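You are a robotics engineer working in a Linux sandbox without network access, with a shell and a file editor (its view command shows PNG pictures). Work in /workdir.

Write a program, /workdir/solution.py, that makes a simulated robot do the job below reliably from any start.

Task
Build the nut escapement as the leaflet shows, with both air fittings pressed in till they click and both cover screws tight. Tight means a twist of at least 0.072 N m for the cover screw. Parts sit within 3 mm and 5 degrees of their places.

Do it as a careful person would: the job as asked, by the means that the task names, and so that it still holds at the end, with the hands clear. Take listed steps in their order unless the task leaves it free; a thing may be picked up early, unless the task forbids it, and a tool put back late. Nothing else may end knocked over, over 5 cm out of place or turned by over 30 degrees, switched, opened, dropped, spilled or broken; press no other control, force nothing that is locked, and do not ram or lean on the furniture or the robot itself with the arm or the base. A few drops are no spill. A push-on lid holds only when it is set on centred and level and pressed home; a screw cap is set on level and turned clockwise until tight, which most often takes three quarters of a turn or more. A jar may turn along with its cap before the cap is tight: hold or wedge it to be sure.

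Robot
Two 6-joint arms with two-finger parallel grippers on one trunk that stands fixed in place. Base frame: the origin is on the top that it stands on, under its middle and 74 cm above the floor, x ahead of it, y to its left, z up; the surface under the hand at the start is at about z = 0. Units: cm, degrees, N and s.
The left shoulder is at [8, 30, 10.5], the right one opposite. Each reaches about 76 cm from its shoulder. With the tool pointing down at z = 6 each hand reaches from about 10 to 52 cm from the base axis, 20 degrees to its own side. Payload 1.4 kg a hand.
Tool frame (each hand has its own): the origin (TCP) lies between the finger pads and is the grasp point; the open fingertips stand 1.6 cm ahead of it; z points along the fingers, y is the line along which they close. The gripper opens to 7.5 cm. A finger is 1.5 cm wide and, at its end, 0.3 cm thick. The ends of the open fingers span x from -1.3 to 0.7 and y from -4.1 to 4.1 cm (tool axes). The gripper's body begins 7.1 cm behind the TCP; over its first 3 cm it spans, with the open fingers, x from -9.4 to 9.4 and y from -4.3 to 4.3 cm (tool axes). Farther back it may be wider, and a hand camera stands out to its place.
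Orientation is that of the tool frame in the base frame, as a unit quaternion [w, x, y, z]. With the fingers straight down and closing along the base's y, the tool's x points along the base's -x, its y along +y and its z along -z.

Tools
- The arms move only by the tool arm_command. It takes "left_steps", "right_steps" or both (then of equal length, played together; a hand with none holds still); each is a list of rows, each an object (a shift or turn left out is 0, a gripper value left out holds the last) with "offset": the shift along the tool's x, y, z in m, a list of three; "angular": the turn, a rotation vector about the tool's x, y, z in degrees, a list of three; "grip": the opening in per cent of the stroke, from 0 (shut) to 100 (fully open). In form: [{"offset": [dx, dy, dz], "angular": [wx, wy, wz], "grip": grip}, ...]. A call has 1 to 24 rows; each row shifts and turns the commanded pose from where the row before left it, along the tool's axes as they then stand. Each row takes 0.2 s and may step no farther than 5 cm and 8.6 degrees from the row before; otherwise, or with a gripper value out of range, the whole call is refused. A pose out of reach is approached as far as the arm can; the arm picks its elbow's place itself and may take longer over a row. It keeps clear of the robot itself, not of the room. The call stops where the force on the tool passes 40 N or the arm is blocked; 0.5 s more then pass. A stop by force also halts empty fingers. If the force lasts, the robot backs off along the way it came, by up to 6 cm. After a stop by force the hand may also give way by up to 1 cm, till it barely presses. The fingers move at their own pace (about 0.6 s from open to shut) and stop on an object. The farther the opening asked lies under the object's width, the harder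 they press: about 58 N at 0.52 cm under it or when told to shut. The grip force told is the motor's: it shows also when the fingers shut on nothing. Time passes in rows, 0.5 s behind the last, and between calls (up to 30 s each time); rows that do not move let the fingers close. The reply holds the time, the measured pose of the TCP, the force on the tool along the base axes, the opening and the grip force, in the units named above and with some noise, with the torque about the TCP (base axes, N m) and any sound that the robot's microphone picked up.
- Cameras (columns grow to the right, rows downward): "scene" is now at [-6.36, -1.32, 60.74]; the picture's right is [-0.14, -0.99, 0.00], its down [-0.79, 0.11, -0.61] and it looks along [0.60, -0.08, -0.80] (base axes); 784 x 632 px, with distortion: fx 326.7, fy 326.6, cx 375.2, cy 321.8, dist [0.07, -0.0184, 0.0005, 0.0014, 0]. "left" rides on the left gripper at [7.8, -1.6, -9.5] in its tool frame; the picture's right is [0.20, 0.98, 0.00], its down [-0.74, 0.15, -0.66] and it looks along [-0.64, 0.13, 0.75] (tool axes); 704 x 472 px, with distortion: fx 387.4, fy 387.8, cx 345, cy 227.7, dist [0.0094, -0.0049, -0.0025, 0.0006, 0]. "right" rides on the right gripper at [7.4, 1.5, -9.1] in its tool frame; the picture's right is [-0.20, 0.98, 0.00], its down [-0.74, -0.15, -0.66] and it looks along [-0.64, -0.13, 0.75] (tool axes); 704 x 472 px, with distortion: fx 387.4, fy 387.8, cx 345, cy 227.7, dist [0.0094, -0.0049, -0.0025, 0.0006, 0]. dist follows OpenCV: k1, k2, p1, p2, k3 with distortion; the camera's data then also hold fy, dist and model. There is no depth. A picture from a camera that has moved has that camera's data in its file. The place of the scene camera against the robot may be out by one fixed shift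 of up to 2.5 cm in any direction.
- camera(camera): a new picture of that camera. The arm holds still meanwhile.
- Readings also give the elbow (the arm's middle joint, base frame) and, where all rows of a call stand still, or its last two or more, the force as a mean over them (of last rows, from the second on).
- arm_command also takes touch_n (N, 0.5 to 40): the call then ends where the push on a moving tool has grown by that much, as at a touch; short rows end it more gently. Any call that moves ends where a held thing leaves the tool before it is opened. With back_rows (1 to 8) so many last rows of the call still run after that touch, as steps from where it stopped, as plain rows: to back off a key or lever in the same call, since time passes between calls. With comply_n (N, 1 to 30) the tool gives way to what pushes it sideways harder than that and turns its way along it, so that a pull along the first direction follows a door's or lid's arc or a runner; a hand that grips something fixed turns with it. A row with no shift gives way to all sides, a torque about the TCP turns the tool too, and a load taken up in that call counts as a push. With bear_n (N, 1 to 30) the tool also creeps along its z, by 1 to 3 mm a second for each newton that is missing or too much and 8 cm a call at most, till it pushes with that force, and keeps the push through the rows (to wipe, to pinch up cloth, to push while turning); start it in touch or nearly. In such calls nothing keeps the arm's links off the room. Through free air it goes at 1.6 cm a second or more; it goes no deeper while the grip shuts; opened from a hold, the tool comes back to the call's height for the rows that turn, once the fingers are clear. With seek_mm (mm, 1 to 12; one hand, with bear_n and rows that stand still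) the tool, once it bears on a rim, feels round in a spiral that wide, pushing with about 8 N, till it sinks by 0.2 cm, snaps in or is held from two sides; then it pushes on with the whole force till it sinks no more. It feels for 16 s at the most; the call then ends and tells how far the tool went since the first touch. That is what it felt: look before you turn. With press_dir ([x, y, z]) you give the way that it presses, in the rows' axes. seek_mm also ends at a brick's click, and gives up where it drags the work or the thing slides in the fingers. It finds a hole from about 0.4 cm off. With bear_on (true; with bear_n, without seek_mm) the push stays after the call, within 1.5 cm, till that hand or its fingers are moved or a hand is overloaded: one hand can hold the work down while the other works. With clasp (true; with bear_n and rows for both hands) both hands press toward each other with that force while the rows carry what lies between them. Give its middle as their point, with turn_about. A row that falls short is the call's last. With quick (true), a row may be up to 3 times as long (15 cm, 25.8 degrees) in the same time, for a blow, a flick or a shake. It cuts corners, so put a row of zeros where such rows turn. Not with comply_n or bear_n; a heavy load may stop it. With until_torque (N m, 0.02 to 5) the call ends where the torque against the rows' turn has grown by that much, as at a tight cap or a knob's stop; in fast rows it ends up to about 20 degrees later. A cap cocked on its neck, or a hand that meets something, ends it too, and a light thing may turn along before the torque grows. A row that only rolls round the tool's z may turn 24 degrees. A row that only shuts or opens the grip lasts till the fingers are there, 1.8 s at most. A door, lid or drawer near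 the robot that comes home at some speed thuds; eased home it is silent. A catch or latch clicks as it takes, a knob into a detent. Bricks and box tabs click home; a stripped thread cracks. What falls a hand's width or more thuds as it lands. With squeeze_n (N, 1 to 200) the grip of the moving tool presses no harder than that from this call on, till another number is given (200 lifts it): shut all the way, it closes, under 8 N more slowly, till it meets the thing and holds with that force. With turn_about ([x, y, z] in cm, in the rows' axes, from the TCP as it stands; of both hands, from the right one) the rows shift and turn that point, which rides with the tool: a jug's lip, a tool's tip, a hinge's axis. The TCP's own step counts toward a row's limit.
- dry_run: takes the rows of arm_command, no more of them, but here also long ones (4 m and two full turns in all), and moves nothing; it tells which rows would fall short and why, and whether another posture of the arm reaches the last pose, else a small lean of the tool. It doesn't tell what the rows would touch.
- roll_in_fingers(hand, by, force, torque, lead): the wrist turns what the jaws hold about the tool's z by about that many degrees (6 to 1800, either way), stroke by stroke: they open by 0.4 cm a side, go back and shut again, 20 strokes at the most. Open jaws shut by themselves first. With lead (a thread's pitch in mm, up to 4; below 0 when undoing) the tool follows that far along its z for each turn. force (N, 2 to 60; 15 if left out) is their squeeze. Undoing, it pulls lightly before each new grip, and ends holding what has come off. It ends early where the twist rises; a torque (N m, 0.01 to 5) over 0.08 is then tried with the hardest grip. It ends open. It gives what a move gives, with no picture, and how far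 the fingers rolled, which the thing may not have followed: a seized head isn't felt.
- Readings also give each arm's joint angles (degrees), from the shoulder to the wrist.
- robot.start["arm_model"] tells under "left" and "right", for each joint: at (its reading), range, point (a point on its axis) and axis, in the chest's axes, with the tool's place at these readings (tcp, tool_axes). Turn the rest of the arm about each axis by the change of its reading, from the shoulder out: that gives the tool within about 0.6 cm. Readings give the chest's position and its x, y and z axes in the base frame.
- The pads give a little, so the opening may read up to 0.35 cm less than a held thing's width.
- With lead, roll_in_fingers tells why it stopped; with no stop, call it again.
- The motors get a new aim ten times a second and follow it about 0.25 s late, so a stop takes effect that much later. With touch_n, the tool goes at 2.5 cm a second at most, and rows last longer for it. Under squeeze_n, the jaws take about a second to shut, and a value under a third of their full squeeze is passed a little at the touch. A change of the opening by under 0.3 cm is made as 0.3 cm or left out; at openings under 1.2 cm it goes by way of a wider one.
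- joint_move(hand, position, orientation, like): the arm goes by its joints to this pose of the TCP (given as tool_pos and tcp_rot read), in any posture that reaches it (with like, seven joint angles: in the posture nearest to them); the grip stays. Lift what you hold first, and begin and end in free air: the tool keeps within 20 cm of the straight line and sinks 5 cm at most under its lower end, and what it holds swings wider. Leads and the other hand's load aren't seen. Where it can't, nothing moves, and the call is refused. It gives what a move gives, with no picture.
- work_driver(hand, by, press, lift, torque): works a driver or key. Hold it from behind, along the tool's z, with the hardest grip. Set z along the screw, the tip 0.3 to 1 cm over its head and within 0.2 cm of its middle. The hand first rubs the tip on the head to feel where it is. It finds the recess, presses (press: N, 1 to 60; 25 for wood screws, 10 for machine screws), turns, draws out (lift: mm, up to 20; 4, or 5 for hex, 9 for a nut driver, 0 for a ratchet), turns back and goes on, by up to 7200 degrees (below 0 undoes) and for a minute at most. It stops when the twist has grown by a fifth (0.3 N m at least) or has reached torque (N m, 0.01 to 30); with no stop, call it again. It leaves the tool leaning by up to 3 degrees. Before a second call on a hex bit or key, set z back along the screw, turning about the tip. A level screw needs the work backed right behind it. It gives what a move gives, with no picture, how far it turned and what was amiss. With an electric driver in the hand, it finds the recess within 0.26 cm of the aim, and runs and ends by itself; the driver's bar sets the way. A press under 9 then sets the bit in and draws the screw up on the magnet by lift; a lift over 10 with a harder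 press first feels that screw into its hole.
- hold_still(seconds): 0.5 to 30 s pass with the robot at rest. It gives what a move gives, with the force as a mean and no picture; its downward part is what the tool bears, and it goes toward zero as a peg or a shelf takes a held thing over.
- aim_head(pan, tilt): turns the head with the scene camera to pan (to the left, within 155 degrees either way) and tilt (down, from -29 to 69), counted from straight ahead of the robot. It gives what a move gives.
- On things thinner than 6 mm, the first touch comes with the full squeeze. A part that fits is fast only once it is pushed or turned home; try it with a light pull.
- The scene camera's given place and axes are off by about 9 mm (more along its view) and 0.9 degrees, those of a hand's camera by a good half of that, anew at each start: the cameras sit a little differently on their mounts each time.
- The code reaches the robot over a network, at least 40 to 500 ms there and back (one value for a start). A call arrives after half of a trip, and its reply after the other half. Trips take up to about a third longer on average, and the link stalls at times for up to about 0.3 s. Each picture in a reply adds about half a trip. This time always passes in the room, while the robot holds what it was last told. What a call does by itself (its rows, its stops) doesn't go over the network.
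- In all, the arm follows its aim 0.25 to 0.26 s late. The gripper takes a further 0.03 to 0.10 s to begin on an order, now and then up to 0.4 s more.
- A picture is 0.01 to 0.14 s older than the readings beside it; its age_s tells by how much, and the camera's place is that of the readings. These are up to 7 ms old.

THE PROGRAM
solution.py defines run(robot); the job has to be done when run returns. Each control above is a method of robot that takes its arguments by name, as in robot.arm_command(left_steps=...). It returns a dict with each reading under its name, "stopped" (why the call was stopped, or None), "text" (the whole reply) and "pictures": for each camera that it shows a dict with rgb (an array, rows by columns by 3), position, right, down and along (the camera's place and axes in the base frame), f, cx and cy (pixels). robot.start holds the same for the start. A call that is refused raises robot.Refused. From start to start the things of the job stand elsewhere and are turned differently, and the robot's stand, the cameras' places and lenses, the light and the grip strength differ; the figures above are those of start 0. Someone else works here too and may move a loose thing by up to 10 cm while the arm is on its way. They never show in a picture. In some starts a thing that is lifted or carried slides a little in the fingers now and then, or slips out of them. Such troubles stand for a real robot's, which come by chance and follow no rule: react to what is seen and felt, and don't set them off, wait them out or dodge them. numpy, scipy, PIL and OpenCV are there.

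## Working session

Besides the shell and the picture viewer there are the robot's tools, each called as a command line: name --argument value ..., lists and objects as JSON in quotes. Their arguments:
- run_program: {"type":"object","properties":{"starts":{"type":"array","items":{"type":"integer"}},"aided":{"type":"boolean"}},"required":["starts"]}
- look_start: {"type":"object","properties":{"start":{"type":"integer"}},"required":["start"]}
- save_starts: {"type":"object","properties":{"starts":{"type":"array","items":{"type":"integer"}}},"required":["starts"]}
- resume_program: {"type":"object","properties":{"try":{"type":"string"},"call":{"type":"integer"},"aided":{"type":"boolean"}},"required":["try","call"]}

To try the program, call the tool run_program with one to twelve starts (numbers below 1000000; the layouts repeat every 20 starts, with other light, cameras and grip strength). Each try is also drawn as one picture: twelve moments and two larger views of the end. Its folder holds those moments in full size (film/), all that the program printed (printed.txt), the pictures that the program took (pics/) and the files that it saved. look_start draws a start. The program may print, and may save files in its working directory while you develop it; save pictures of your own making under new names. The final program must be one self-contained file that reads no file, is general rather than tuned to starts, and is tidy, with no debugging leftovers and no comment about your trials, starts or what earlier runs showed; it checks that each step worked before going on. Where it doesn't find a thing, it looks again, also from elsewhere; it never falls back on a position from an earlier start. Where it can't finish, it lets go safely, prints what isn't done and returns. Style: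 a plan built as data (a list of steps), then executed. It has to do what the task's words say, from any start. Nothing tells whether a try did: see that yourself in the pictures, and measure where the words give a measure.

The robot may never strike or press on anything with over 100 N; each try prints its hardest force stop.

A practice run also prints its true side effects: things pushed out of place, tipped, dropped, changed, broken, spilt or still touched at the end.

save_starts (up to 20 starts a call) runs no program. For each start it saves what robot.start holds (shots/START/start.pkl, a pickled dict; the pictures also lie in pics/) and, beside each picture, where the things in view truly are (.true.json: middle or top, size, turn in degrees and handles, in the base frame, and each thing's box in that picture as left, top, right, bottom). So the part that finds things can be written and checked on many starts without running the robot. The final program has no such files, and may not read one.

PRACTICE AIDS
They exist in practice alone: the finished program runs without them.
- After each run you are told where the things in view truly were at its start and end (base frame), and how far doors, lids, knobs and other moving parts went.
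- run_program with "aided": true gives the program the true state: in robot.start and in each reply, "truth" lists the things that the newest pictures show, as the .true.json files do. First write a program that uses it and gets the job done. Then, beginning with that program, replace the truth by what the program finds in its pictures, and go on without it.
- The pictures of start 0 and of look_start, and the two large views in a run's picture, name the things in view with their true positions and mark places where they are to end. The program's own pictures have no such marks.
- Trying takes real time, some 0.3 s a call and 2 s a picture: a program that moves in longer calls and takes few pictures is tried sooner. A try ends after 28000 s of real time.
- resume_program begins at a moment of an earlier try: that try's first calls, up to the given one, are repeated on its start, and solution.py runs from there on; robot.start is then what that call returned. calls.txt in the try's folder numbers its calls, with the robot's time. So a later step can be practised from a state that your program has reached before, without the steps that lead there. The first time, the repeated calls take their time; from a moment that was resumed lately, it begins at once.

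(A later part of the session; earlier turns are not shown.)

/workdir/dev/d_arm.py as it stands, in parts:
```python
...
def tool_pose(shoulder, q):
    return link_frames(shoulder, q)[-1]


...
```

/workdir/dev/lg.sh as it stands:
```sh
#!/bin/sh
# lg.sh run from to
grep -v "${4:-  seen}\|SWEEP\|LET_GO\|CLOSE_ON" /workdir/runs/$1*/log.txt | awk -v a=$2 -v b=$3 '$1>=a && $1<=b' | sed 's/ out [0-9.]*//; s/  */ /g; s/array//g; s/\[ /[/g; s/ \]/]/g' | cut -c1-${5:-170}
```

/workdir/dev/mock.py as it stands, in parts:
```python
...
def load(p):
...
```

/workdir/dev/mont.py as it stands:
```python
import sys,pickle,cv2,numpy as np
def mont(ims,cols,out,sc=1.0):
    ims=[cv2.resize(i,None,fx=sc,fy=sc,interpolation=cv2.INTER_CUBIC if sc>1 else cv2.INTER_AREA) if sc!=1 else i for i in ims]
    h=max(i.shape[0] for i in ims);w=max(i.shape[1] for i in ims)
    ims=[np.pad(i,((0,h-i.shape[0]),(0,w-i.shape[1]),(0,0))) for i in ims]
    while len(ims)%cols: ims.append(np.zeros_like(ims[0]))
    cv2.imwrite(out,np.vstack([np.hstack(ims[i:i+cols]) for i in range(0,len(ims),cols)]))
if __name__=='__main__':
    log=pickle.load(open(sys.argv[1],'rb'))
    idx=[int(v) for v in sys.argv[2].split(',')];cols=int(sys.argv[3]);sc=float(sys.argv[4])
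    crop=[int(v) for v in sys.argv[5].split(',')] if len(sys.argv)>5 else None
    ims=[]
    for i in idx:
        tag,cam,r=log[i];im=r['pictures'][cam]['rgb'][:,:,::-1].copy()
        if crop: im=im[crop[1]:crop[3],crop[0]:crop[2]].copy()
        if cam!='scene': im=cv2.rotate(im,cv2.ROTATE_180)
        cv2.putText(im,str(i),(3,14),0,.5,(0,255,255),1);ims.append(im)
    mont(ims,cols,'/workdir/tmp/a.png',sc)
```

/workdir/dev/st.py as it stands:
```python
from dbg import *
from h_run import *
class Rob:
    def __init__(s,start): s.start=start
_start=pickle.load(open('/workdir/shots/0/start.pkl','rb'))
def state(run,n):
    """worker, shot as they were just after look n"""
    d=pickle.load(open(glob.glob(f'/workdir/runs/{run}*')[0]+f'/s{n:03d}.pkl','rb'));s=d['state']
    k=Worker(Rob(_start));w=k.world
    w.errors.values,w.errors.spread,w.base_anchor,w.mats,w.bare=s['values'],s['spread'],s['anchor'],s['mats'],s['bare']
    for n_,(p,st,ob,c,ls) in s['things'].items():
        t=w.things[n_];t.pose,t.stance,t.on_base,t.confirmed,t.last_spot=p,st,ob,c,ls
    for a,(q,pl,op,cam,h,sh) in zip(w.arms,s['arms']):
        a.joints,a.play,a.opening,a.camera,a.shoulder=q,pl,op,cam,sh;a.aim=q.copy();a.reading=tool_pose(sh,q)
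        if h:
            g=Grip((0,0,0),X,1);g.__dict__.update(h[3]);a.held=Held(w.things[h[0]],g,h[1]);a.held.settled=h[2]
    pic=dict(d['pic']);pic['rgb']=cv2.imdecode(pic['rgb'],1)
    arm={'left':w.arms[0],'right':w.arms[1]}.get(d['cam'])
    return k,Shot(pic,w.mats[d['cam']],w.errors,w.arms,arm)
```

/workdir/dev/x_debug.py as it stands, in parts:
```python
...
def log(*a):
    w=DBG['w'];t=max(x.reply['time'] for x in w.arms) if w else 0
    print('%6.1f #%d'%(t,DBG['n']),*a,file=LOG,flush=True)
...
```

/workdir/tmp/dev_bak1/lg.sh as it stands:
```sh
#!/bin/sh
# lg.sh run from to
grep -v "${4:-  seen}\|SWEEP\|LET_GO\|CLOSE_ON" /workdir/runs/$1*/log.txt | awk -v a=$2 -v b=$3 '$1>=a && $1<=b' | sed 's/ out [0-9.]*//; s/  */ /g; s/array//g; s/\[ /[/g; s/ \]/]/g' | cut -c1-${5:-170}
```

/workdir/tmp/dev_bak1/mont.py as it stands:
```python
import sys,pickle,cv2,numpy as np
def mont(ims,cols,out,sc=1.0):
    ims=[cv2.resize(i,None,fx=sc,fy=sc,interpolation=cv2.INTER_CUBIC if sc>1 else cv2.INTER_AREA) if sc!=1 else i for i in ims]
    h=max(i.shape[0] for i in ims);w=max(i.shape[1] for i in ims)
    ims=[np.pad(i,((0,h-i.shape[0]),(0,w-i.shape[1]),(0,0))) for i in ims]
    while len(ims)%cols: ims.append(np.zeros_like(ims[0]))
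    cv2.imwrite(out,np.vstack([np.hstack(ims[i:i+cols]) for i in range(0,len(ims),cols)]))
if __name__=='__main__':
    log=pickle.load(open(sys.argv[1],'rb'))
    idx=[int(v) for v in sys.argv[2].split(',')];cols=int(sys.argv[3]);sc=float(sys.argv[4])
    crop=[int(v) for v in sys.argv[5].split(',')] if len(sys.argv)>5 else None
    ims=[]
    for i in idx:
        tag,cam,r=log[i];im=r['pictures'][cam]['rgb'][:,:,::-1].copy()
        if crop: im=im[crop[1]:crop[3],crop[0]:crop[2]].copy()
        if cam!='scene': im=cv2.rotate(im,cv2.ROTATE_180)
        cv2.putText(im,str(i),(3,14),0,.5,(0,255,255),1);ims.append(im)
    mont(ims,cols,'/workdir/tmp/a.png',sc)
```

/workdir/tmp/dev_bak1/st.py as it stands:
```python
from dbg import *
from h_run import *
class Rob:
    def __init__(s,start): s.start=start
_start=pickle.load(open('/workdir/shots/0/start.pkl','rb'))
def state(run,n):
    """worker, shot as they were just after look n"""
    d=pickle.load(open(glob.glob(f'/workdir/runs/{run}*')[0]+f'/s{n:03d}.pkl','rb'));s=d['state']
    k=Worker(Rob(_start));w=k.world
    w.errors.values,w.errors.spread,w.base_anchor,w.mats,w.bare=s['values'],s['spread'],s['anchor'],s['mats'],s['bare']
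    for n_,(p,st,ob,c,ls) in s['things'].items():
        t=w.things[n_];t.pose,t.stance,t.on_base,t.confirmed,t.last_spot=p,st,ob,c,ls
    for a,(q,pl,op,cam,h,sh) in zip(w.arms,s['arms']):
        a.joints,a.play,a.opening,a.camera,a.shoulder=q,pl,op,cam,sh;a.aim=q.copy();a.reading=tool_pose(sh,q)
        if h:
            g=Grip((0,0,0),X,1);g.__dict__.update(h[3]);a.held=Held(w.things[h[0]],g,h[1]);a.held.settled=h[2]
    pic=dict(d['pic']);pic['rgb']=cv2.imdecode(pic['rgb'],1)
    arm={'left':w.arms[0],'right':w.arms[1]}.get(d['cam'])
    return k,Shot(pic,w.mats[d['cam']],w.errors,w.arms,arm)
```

View /workdir/tmp/a.png

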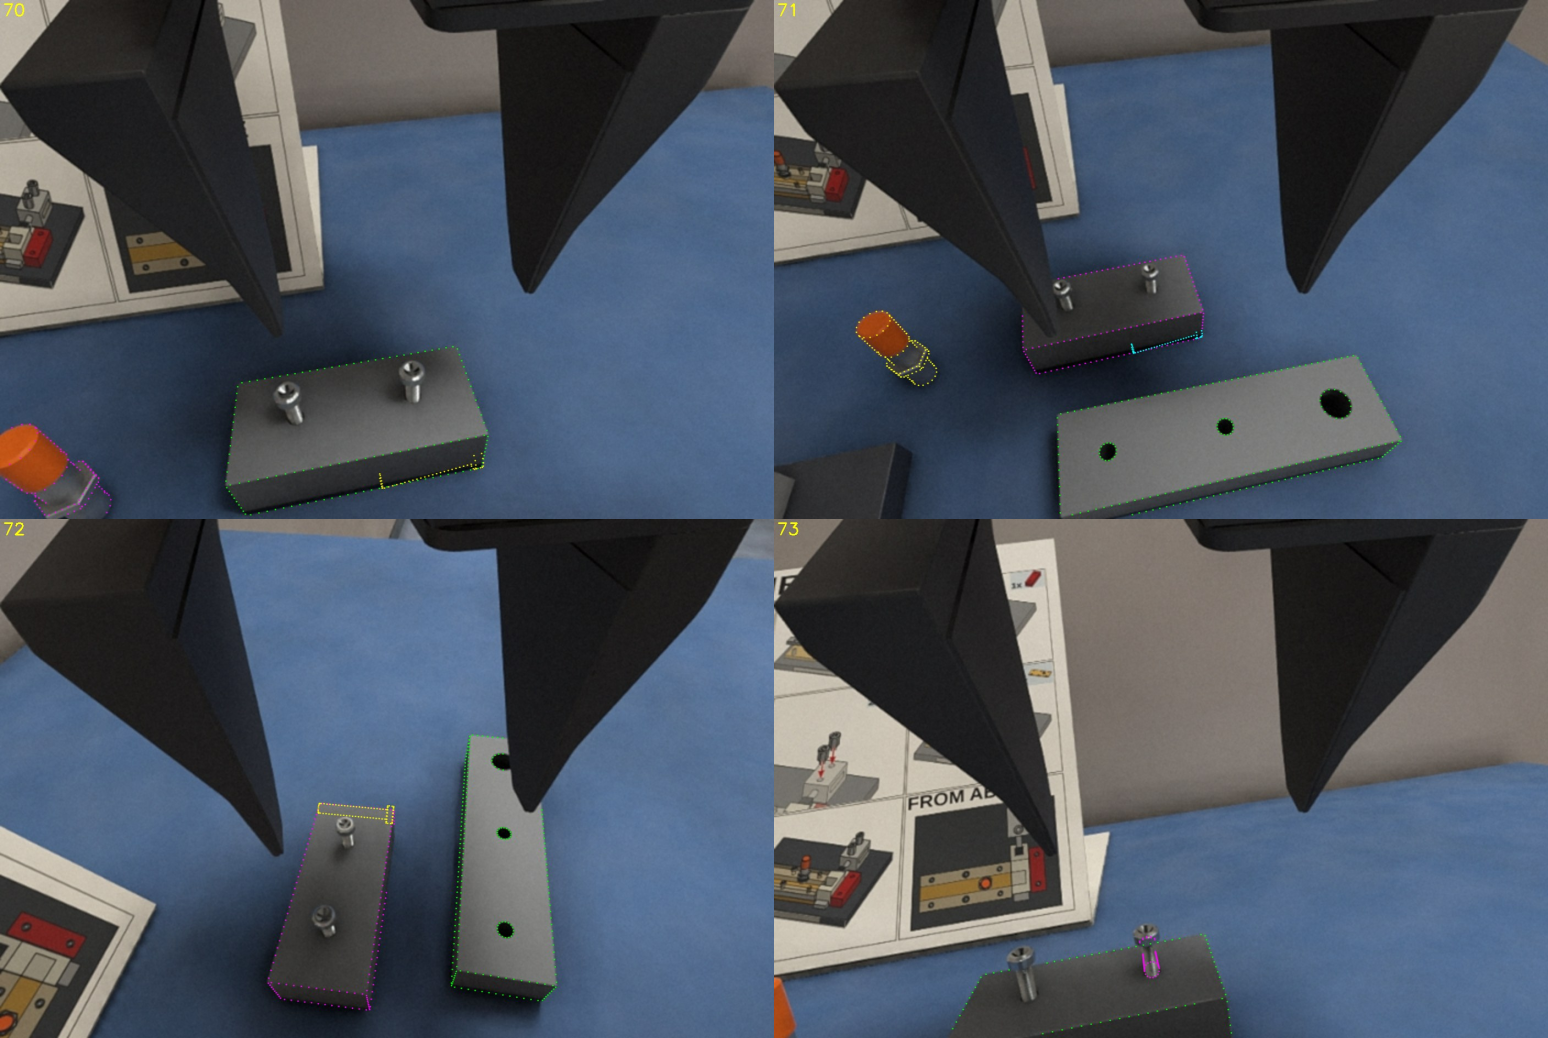

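```bash
cd /workdir/dev; cat > lf.sh <<'E'
#!/bin/sh
# lf.sh run pattern t0 t1
grep -E "$2|SETBACK|CALL" /workdir/runs/$1*/log.txt | awk -v a=${3:-0} -v b=${4:-99999} '$1>=a && $1<=b' | sed 's/  */ /g; s/array//g; s/\[ /[/g; s/ \]/]/g; s/first /1/; s/second /2/; s/[()]//g; s/\.,/,/g; s/,//g' | cut -c1-${5:-150}
E
for s in 55 57; do echo == $s; sh lf.sh 025_start$s "second fitting" 0 | grep -v held | head -32; done
```

```text
== 55
 48.5 #11 seen 2fitting [29.31 -15.65 0.56] yaw 146 tilt 88 sup 0.87 in 0.64 out 0.97 vis 0.86 
 362.9 #43 seen 2fitting [29.5 -15.88 0.5] yaw 133 tilt 88 sup 0.78 in 0.91 out 0.99 vis 1.00 
 366.5 #44 seen 2fitting [29.3 -15.63 0.52] yaw 135 tilt 88 sup 0.73 in 0.81 out 0.99 vis 1.00 
 435.4 #50 CALL arm_command None | ['heard: snap']
 441.1 #51 plan 2fitting 'right' [0.  0.  1.6] 'tilt 0' [31 16 111 54 -3 -11.] False [28.87 -16.04 0.52]
 444.5 #52 seen 2fitting [29.45 -15.99 0.58] yaw 133 tilt 88 sup 0.82 in 0.85 out 0.99 vis 1.00 
 444.5 #52 plan 2fitting 'right' [0.  0.  1.6] 'tilt 0' [30 16 112 54 -3 -9.] False [28.87 -18.04 0.52]
 447.9 #53 seen 2fitting [29.53 -15.94 0.5] yaw 134 tilt 88 sup 0.79 in 0.93 out 0.99 vis 1.00 
 488.1 #54 CALL arm_command None | ['heard: thud']
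 490.7 #54 plan 2fitting 'right' [0.  0.  1.9] 'tilt 40' [47 5 128 55 36 102.] True None
 498.3 #55 forget 2fitting
 498.3 #55 seen 2fitting [54.42 -14.22 1.24] yaw 58 tilt 97 sup 0.74 in 0.79 out 0.65 vis 0.94 loose
 498.3 #55 plan 2fitting 'right' [0.  0.  1.6] 'tilt 21' [8 43 73 46 -11 69.] False [46.46 -37.72 0.52]
 505.3 #56 seen 2fitting [56.93 -13.88 4.04] yaw 96 tilt 99 sup 0.67 in 0.78 out 0.78 vis 0.94 loose
 505.3 #56 plan 2fitting 'right' [0.  0.  1.6] 'tilt 34' [13 38 76 33 -2 36.] False [42.46 -45.72 0.52]
 510.5 #57 seen 2fitting [56.86 -14.12 3.94] yaw 96 tilt 98 sup 0.67 in 0.80 out 0.79 vis 0.86 loose
 510.5 #57 plan 2fitting 'right' [0.  0.  1.6] 'tilt 35' [13 36 78 31 -2 38.] False [42.46 -45.72 0.52]
 515.0 #58 seen 2fitting [56.87 -13.99 3.74] yaw 98 tilt 93 sup 0.64 in 0.83 out 0.80 vis 0.95 loose
 528.0 #58 SETBACK the fingers missed the 2fitting
 532.9 #58 plan 2fitting None True None
 537.4 #59 seen 2fitting [56.74 -14.28 3.93] yaw 70 tilt 99 sup 0.76 in 0.74 out 0.85 vis 0.97 loose
 537.4 #59 plan 2fitting 'right' [0.  0.  1.6] 'tilt 37' [24 50 54 53 26 8.] False [42.46 -45.72 0.52]
 542.0 #60 seen 2fitting [56.87 -14.27 3.89] yaw 62 tilt 96 sup 0.69 in 0.77 out 0.79 vis 0.82 loose
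 542.0 #60 plan 2fitting 'right' [0.  0.  1.3] 'tilt 38' [24 57 41 63 30 17.] False [41.54 -46.28 0.52]
 548.6 #61 seen 2fitting [56.65 -13.88 3.82] yaw 75 tilt 89 sup 0.64 in 0.74 out 0.72 vis 0.93 loose
 561.9 #61 SETBACK the fingers missed the 2fitting
 567.0 #61 plan 2fitting 'right' [0.  0.  1.3] 'tilt 40' [21 38 77 33 20 33.] False [42.46 -45.72 0.52]
 570.0 #62 seen 2fitting [56.98 -13.86 3.87] yaw 76 tilt 88 sup 0.64 in 0.79 out 0.72 vis 0.98 loose
 570.0 #62 plan 2fitting 'right' [0.  0.  1.3] 'tilt 40' [20 37 77 32 19 33.] False [42.46 -45.72 0.52]
 577.0 #63 forget 2fitting
 577.0 #63 SETBACK the 2fitting has moved
 584.8 #64 seen 2fitting [57.29 0.34 4.87] yaw 149 tilt 97 sup 0.74 in 0.77 out 0.54 vis 1.00 loose
== 57
 51.9 #11 seen 2fitting [30.16 -35.24 0.57] yaw 63 tilt 88 sup 0.88 in 0.73 out 0.99 vis 1.00 
 450.7 #48 seen 2fitting [30.21 -35.32 0.56] yaw 64 tilt 88 sup 0.78 in 0.86 out 0.99 vis 1.00 
 615.4 #61 CALL arm_command None | ['heard: snap']
 621.5 #62 plan 2fitting 'right' [0.  0.  1.6] 'tilt 0' [-16 11 118 55 -2 11.] False [29.18 -50.32 0.52]
 626.6 #63 seen 2fitting [30.24 -35.35 0.46] yaw 70 tilt 88 sup 0.87 in 0.96 out 0.99 vis 1.00 
 626.6 #63 plan 2fitting 'right' [0.  0.  1.6] 'tilt 0' [-15 12 118 55 -2 5.] False [30.87 -39.96 0.52]
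 631.5 #64 seen 2fitting [30.22 -35.39 0.47] yaw 71 tilt 88 sup 0.84 in 0.91 out 0.99 vis 1.00 
 657.7 #65 plan 2fitting 'right' [0.  0.  1.9] 'tilt 40' [-44 5 128 53 -41 -94.] True None
 664.8 #66 forget 2fitting
 664.8 #66 seen 2fitting [34.26 -2.95 3.91] yaw 113 tilt 95 sup 0.87 in 0.67 out 0.90 vis 0.91 loose
 664.8 #66 plan 2fitting None True None
 675.3 #67 seen 2fitting [37.15 -3.68 4.34] yaw 92 tilt 95 sup 0.76 in 0.81 out 0.28 vis 0.83 loose
 675.3 #67 plan 2fitting None True None
 684.8 #68 forget 2fitting
 684.8 #68 seen 2fitting [55.15 8.31 3.09] yaw 180 tilt 86 sup 0.79 in 0.79 out 0.46 vis 1.00 loose
 684.8 #68 plan 2fitting 'left' [0.  0.  1.35] 'tilt 30' [-28 46 60 48 -14 -21.] False [40. 21.64 0.52]
 705.9 #69 seen 2fitting [55.9 7.25 4.1] yaw 73 tilt 91 sup 0.71 in 0.79 out 0.64 vis 0.92 loose
 705.9 #69 plan 2fitting None True None
 712.8 #70 seen 2fitting [55.64 7.69 4.71] yaw 180 tilt 81 sup 0.80 in 0.79 out 0.37 vis 1.00 loose
 712.8 #70 plan 2fitting 'left' [0.  0.  1.35] 'tilt 31' [-29 50 49 55 -16 -17.] False [20. -12.36 0.52]
 720.7 #71 seen 2fitting [55.83 7.07 4.1] yaw 74 tilt 91 sup 0.71 in 0.78 out 0.64 vis 0.87 loose
 720.7 #71 plan 2fitting None True None
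 720.7 #71 SETBACK no grasp fits the 2fitting where it lies
 727.1 #71 plan 2fitting None True None
 731.1 #72 seen 2fitting [55.67 7.19 4.2] yaw 68 tilt 91 sup 0.71 in 0.77 out 0.61 vis 0.91 loose
 731.1 #72 plan 2fitting None True None
 745.4 #73 seen 2fitting [55.58 8.26 4.49] yaw 158 tilt 86 sup 0.81 in 0.74 out 0.45 vis 0.97 loose
 745.4 #73 plan 2fitting 'left' [0.35 0.  1.35] 'tilt 30' [-26 43 64 44 -2 -0.] False [40. 21.64 0.52]
 758.8 #74 seen 2fitting [55.82 8.59 4.04] yaw 158 tilt 87 sup 0.74 in 0.75 out 0.32 vis 0.98 loose
 758.8 #74 plan 2fitting None True None
 765.9 #75 seen 2fitting [55.47 10.95 4.03] yaw 166 tilt 85 sup 0.71 in 0.81 out 0.36 vis 1.00 loose
 765.9 #75 plan 2fitting 'left' [0.35 0.  1.35] 'tilt 30' [-25 41 67 44 -9 -12.] False [40. 21.64 0.52]
```

```bash
cd /workdir/dev; sh lg.sh 025_start55 447 499 "  seen [^s]"; sh lg.sh 025_start57 631 665 "  seen [^s]"; cat > mv.py <<'E'
from st import *
import sys
M=pickle.load(open(glob.glob(f'/workdir/runs/{sys.argv[1]}*')[0]+'/moves.pkl','rb'))
for m in M:
    if float(sys.argv[2])<=m[1]<=float(sys.argv[3]):
        sh=np.array([6,30 if m[0]=='left' else -30,10.5]);T=tool_pose(sh,m[3]);print(m[0][0],m[1],T[:3,3].round(1),'q',m[3].round().astype(int),'lag',(m[2]-m[3]).round(1),(m[4] or '-')[-4:],m[5],m[7],'F',m[6].round())
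E
python3 mv.py 025_start55 462 499; python3 - <<'E'
import cv2
from mont import mont
mont([cv2.imread(f'/workdir/runs/025_start{s}/o{n:03d}.jpg') for s,n in((55,54),(55,55),(57,65),(57,66))],2,'/workdir/tmp/a.png',.5)
E
```

```text
 447.9 #53 seen second fitting [29.53 -15.94 0.5] yaw 134 tilt 88 sup 0.79 in 0.93 vis 1.00 
 449.2 #53 trim True 0 [0.01 -0.02 0.06 -0.14 -0.12 0.31]
 453.0 #53 trim True 2 [0.02 -0.02 0.03 -0.06 0.49 0.01]
 455.2 #53 closed 1.16 1.28
 455.2 #53 SET_DOWN
 463.7 #54 held second fitting [-0. -0. -0. 0. 0. 0.] sup 0.83 n 76 open 1.16 true err [-0.09 -0.01 -0.06] tilt 88.0/86
 488.1 #54 CALL arm_command None | ['heard: thud']
 490.7 #54 plan second fitting ('right', ([0. , 0. , 1.9]), 'tilt 40', ([47., 5., 128., 55., 36., 102.])) True None
 498.3 #55 seen stand [37.85 -21.21 1.2] yaw -89 tilt 0 sup 0.92 in 0.95 vis 1.00 
 498.3 #55 forget second fitting
 498.3 #55 seen second fitting [54.42 -14.22 1.24] yaw 58 tilt 97 sup 0.74 in 0.79 vis 0.94 loose
 498.3 #55 plan second fitting ('right', ([0. , 0. , 1.6]), 'tilt 21', ([8., 43., 73., 46., -11., 69.])) False [46.46 -37.72 0.52]
 631.5 #64 seen second fitting [30.22 -35.39 0.47] yaw 71 tilt 88 sup 0.84 in 0.91 vis 1.00 
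 635.8 #64 trim True 2 [-0.04 0.03 0.07 0.04 0.05 0.04]
 638.7 #64 trim True 1 [-0.01 0.03 -0.03 0.04 0. -0.]
 641.1 #64 closed 1.12 1.28
 641.1 #64 SET_DOWN
 650.1 #65 held second fitting [-0.04 -0.02 -0.05 0.7 0.19 -0.19] sup 0.75 n 69 open 1.12 true err [0.22 -0.23 -0.07] tilt 88.5/87
 657.7 #65 plan second fitting ('right', ([0. , 0. , 1.9]), 'tilt 40', ([-44., 5., 128., 53., -41., -94.])) True None
 664.8 #66 forget second fitting
 664.8 #66 seen second fitting [34.26 -2.95 3.91] yaw 113 tilt 95 sup 0.87 in 0.67 vis 0.91 loose
 664.8 #66 plan second fitting None True None
r 463.7 [ 28.9 -16.4   4.7] q [ 37 -27 150  25  -6 -89] lag [ 0.9  0.6  0.7 -1.6  1.2  0.7] ting 6 1.16 F [-0. -1.  2.]
r 467.0 [ 34.9 -12.4  24. ] q [ 36 -41 150  -9  -7 -87] lag [-0.1 -0.9 -0.9 -1.7 -0.2 -0.5] ting 12 1.16 F [-0.  1. -2.]
r 472.7 [ 33.9 -13.1  24.7] q [ 35 -45 150  -6  -7 -88] lag [ 1.5  7.9  0.7 -8.8  1.4 -1.2] ting 24 1.16 F [1. 2. 1.]
r 478.1 [ 33.8 -13.3  23.8] q [ 35 -46 150  -4  -7 -88] lag [  1.6   8.1   0.5 -10.6   1.4  -1.1] ting 24 1.16 F [2. 1. 1.]
r 483.5 [ 33.7 -12.9  24.6] q [ 36 -46 150  -6  -7 -89] lag [ 1.   8.1  0.4 -8.7  1.4 -0.7] ting 24 1.16 F [ 1. -1.  1.]
r 486.9 [ 35.6 -11.5  23.4] q [ 36 -38 150 -13  -7 -89] lag [ 0.7  0.4  0.4 -1.4  0.9 -0.6] ting 14 1.16 F [-0. -0.  1.]
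r 488.1 [ 35.6 -11.5  23.7] q [ 36 -38 150 -14  -7 -89] lag [ 0.8  0.4  0.4 -0.7  1.  -0.5] - 2 1.85 F [ 0. -1.  2.]
r 489.7 [ 35.7 -11.9  26.8] q [ 35 -39 144  -7  -7 -89] lag [ 0.1 -0.4 -1.4  1.4  0.  -0.4] - 5 1.85 F [ 0.  2. -3.]
r 490.7 [ 36.  -11.7  28.9] q [ 35 -38 139  -2  -7 -89] lag [ 0.   0.4 -1.   1.5 -0.  -0.4] - 2 1.85 F [-2. -1. -3.]
r 496.7 [ 26.9 -15.1   9.2] q [ 45  -7 119  60  29  67] lag [ 2.4  6.9 -5.  14.1  8.8 35.1] - 24 7.5 F [-2. -4. -2.]
r 498.3 [ 27.1 -16.6   9.2] q [ 47  -1 115  74  37 101] lag [ 0.4  0.7 -0.9  0.9  1.   1.4] - 5 7.5 F [-1. -4. -1.]
```

View /workdir/tmp/a.png

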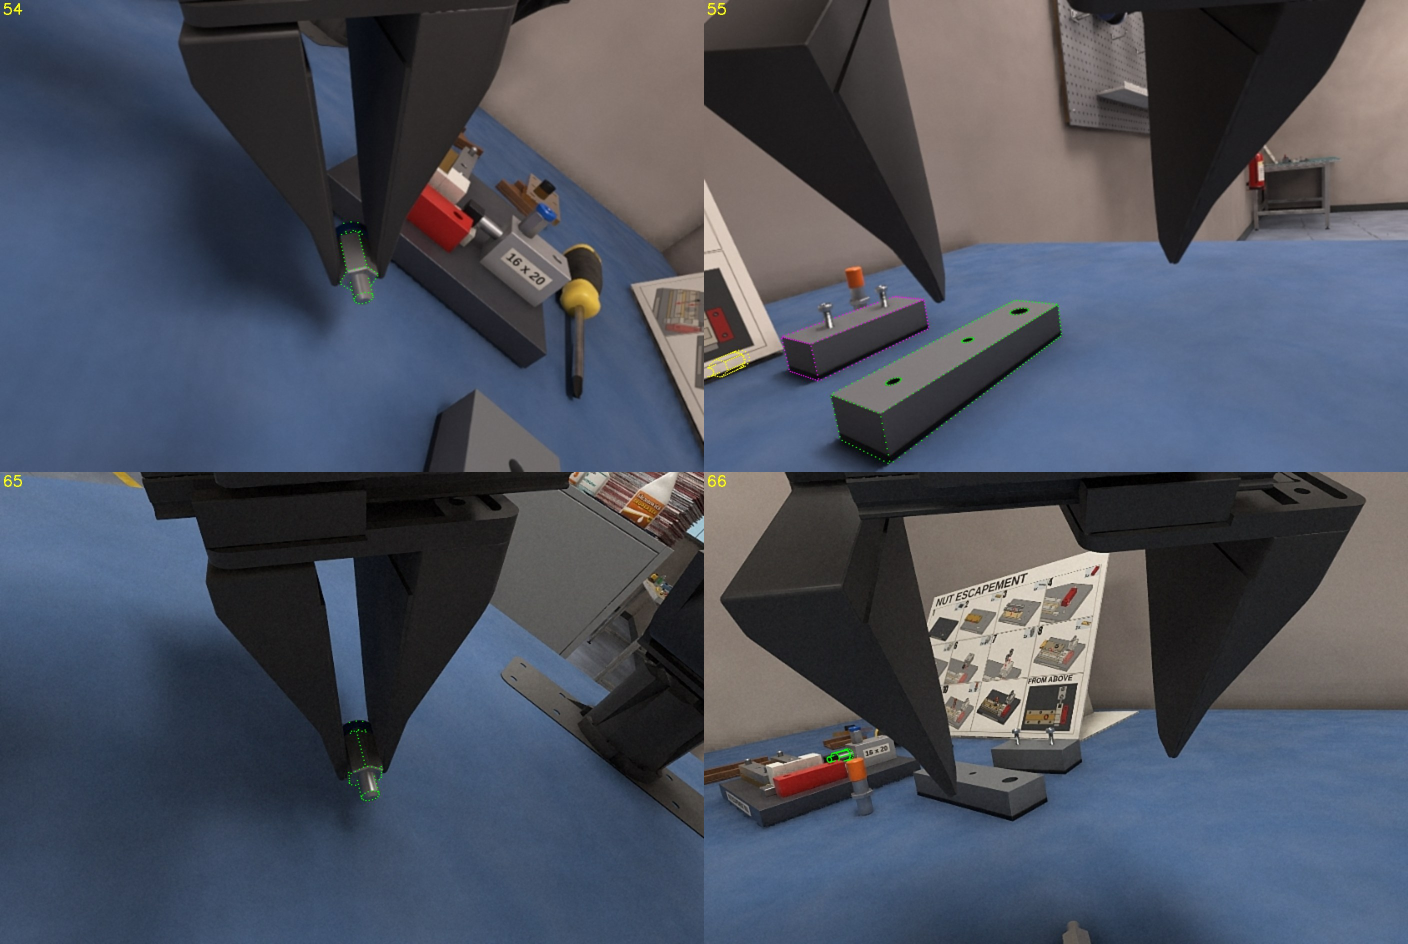

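```bash
cd /workdir/dev; echo == 47; sh lf.sh 025_start47 "second fitting|SITS shuttle" 300 | head -24; python3 mv.py 025_start47 540 575; echo == 53;  sh lf.sh 025_start53 "first rail" 0 | head -14; echo == 56;  sh lf.sh 025_start56 "plate" 0 | head -14
```

```text
== 47
 305.4 #38 seen 2fitting [24.15 -25.66 0.49] yaw 102 tilt 88 sup 0.82 in 0.90 out 0.99 vis 1.00 
 350.1 #43 SITS shuttle False [0.16 0.01 0.02 0.27 -0.18 -0.01] sup 0.93
 350.1 #43 SETBACK the shuttle doesn't sit in its place
 354.6 #44 SITS shuttle True [0.11 0.02 -0. 0.11 0.18 0.02] sup 0.94
 358.2 #45 seen 2fitting [24.12 -25.59 0.53] yaw 103 tilt 88 sup 0.75 in 0.84 out 0.99 vis 0.98 
 472.1 #58 CALL arm_command None | ['heard: snap']
 477.5 #59 plan 2fitting 'right' [0.  0.  1.6] 'tilt 10' [13 8 125 59 -1 6.] False [18. -16.36 0.52]
 481.9 #60 seen 2fitting [24.05 -25.86 0.58] yaw 102 tilt 88 sup 0.81 in 0.87 out 0.99 vis 1.00 
 481.9 #60 plan 2fitting 'right' [0.  0.  1.6] 'tilt 10' [12 7 125 59 -1 6.] False [18. -16.36 0.52]
 485.6 #61 seen 2fitting [24.05 -25.74 0.53] yaw 102 tilt 88 sup 0.78 in 0.90 out 0.99 vis 1.00 
 499.6 #62 held 2fitting [-0.04 -0.03 -0. -4.17 0.6 -0.86] sup 0.70 n 70 open 1.16 true err [0.13 0.06 -0.1] tilt 89.4/87
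 506.6 #62 plan 2fitting 'left' [0.  0.  1.9] 'tilt 40' [-72 20 111 9 12 13.] True None
 520.0 #63 forget 2fitting
 520.0 #63 seen 2fitting [21.5 -15.27 0.52] yaw 177 tilt 88 sup 0.88 in 0.89 out 0.99 vis 0.94 
 520.0 #63 plan 2fitting 'left' [0.  0.  1.6] 'tilt 10' [-72 49 57 63 4 20.] False [18.87 -16.04 0.52]
 525.7 #64 seen 2fitting [21.45 -15.22 0.48] yaw 177 tilt 88 sup 0.86 in 0.90 out 0.99 vis 1.00 
 525.7 #64 plan 2fitting 'left' [0.  0.  1.6] 'tilt 10' [-72 49 58 63 4 20.] False [18.87 -16.04 0.52]
 530.3 #65 seen 2fitting [21.45 -15.33 0.52] yaw 177 tilt 88 sup 0.81 in 0.92 out 0.99 vis 1.00 
 543.5 #66 held 2fitting [0.06 0.04 0.02 -3.23 0.31 0.67] sup 0.84 n 70 open 1.04 true err [-0.01 0.03 -0.07] tilt 96.1/96
 545.1 #66 CALL arm_command stopped in row 5 left hand: the force on the tool passed its limit at 40 N the readings are from after the stop; the comma
 545.1 #66 SETBACK the left arm was stopped
 557.4 #66 CALL arm_command stopped in row 16 left hand: the force on the tool passed its limit at 40 N the readings are from after the stop; the comm
 557.4 #66 SETBACK the left arm was stopped
 568.8 #66 CALL arm_command stopped in row 16 left hand: the force on the tool passed its limit at 40 N the readings are from after the stop; the comm
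l 541.7 [ 16.6 -14.9  10.5] q [-84  50  39  84 -30 -34] lag [-0.2  1.8 -2.2  1.4 -1.3 -1.2] ting 9 1.04 F [-0. 10. -4.]
l 543.5 [ 17.1 -15.8   3.7] q [-84  61  35  83 -30 -34] lag [ 0.4  0.6 -0.1  0.1  0.4  0.5] ting 6 1.04 F [ 0. 10. -2.]
l 545.1 [ 17.2 -14.8   3. ] q [-84  59  41  81 -29 -33] lag [0. 0. 0. 0. 0. 0.] ting 5 1.04 F [-1.  9. -1.]
l 546.5 [ 17.1 -14.2   5.6] q [-84  57  39  85 -30 -34] lag [-0.4 -2.1  1.  -0.9 -0.8 -0.4] ting 4 1.04 F [ 1. -9.  1.]
l 547.2 [ 17.1 -14.2   5.6] q [-84  57  39  85 -30 -34] lag [0. 0. 0. 0. 0. 0.] ting 0 1.04 F [-0.  2. -1.]
l 548.5 [ 17.  -14.   11.2] q [-84  48  41  85 -31 -34] lag [-0.3 -0.8  0.8 -0.5 -0.9 -0.8] ting 3 1.04 F [ 0. -6.  2.]
r 549.7 [ 20.4 -48.3  14.4] q [-52 -20 117  60   0   1] lag [-0.4 -0.7 -0.  -1.  -0.7 -0.2] - 2 2.68 F [-0.  0. -0.]
l 553.8 [26.3  7.9  9.9] q [-38  27  82  84  18   1] lag [ 0.1 -1.1  0.4  1.2  1.4  1.1] ting 11 1.04 F [ 4. -3.  1.]
l 557.4 [38.4 -4.1  3.7] q [-40  67  23  89  18  -2] lag [0. 0. 0. 0. 0. 0.] ting 16 1.04 F [-4. 10.  8.]
l 559.0 [38.  -3.6  6. ] q [-40  56  39  81  19  -1] lag [ 0.4  0.2 -1.1 -0.3  0.4 -0.1] ting 5 1.04 F [-6.  4. -2.]
l 559.8 [37.9 -3.6  6.1] q [-40  55  39  81  19  -1] lag [0. 0. 0. 0. 0. 0.] ting 0 1.04 F [-6.  5. -2.]
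l 561.1 [38.2 -3.6 10.5] q [-39  47  44  78  20  -1] lag [ 0.3 -1.4  1.5 -1.3  1.   0.4] ting 3 1.04 F [ 6. -5.  2.]
r 562.3 [ 20.4 -48.3  14.4] q [-52 -20 117  60   0   1] lag [-0.4 -0.7 -0.  -1.  -0.7 -0.2] - 2 3.48 F [-0.  0.  0.]
l 565.2 [26.2  7.3 10.1] q [-38  27  81  84  19   1] lag [ 0.4 -1.2  0.8  0.5 -0.7  0.8] ting 5 1.04 F [ 5. -4.  2.]
l 568.8 [37.9 -3.9  3.8] q [-40  65  26  89  18  -2] lag [0. 0. 0. 0. 0. 0.] ting 16 1.04 F [ 5. -3.  3.]
l 570.1 [38.  -3.8  5.3] q [-40  56  41  79  19  -2] lag [ 0.6 -0.9 -1.6  1.2  0.7  0.5] ting 4 1.04 F [-3.  2. -2.]
l 570.9 [38.  -3.8  5.2] q [-40  56  41  79  19  -2] lag [0. 0. 0. 0. 0. 0.] ting 0 1.04 F [-0. -0. -0.]
l 572.1 [38.2 -3.6 10.8] q [-39  47  43  78  19  -2] lag [ 0.3 -1.1  1.1 -0.9  1.1  0.7] ting 3 1.04 F [ 4. -2.  2.]
r 573.3 [ 20.4 -48.3  14.4] q [-52 -20 117  60   0   1] lag [-0.4 -0.7 -0.  -1.  -0.7 -0.2] - 2 4.28 F [-1. -1. -1.]
== 53
 48.5 #11 seen 1rail [35.6 -0.97 1.68] yaw 90 tilt 0 sup 0.74 in 0.64 out 0.94 vis 0.76 
 139.7 #20 plan 1rail None True None
 152.1 #21 seen 1rail [37.72 -3.03 3.83] yaw 92 tilt 46 sup 0.81 in 0.98 out 0.54 vis 0.92 loose
 152.1 #21 plan 1rail None True None
 159.0 #22 seen 1rail [37.98 -3.2 4.07] yaw 91 tilt 56 sup 0.75 in 0.90 out 0.51 vis 0.92 loose
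 159.0 #22 plan 1rail None True None
 171.7 #23 seen 1rail [35.48 -2.67 2.29] yaw -90 tilt 115 sup 0.95 in 0.57 out 0.58 vis 0.92 loose
 171.7 #23 plan 1rail None True None
 171.7 #23 SETBACK no grasp fits the 1rail where it lies
 175.9 #23 plan 1rail None True None
 185.7 #24 seen 1rail [34.83 -3.49 2.77] yaw -86 tilt 123 sup 0.93 in 0.93 out 0.51 vis 0.93 loose
 185.7 #24 plan 1rail None True None
 189.2 #25 seen 1rail [35.21 -1.07 2.22] yaw 86 tilt 65 sup 0.93 in 0.58 out 0.60 vis 0.94 loose
 189.2 #25 plan 1rail None True None
== 56
 47.1 #11 seen plate [14.02 23.87 1.57] yaw 91 tilt 0 sup 0.94 in 0.89 out 0.99 vis 0.95 
 47.1 #11 seen plate rest [19.21 24.03 0.25] yaw 91 tilt 1 sup 0.86 in 0.91 out 0.96 vis 0.37 
 47.1 #11 plan plate 'right' [-2.  0.  0.4] 'tilt 30' [79 40 73 36 -8 -12.] True None
 63.8 #12 seen plate [13.94 24.14 1.62] yaw 91 tilt 0 sup 0.95 in 0.91 out 0.98 vis 0.78 
 63.8 #12 plan plate 'left' [-2.  0.  0.4] 'tilt 30' [-68 9 131 67 -6 20.] False [24. 49. 0.]
 80.1 #13 seen plate [13.92 24.46 1.63] yaw 91 tilt 0 sup 0.95 in 0.92 out 0.98 vis 0.60 
 80.1 #13 plan plate 'right' [-2.  0.  0.4] 'tilt 40' [79 32 90 17 -10 -10.] False [52. -41. 0.]
 95.1 #14 seen plate [14.08 24.5 1.6] yaw 91 tilt 0 sup 0.95 in 0.91 out 0.98 vis 0.81 
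 95.1 #14 plan plate 'right' [-4.  0.  0.4] 'tilt 30' [79 35 81 33 -8 -12.] True None
 97.5 #15 seen plate [13.88 24.53 1.59] yaw 92 tilt 0 sup 0.95 in 0.94 out 0.98 vis 0.84 
 97.5 #15 plan plate 'right' [-2.  0.  0.4] 'tilt 40' [79 32 90 17 -10 -11.] False [52. -41. 0.]
 99.8 #16 seen plate [13.9 24.49 1.61] yaw 91 tilt 0 sup 0.94 in 0.91 out 0.98 vis 0.81 
 99.8 #16 plan plate 'right' [-2.  0.  0.4] 'tilt 40' [79 32 90 16 -10 -11.] False [52. -41. 0.]
 99.8 #16 plan plate 'right' [-4.  0.  0.4] 'tilt 30' [79 35 81 33 -8 -12.] True None
```

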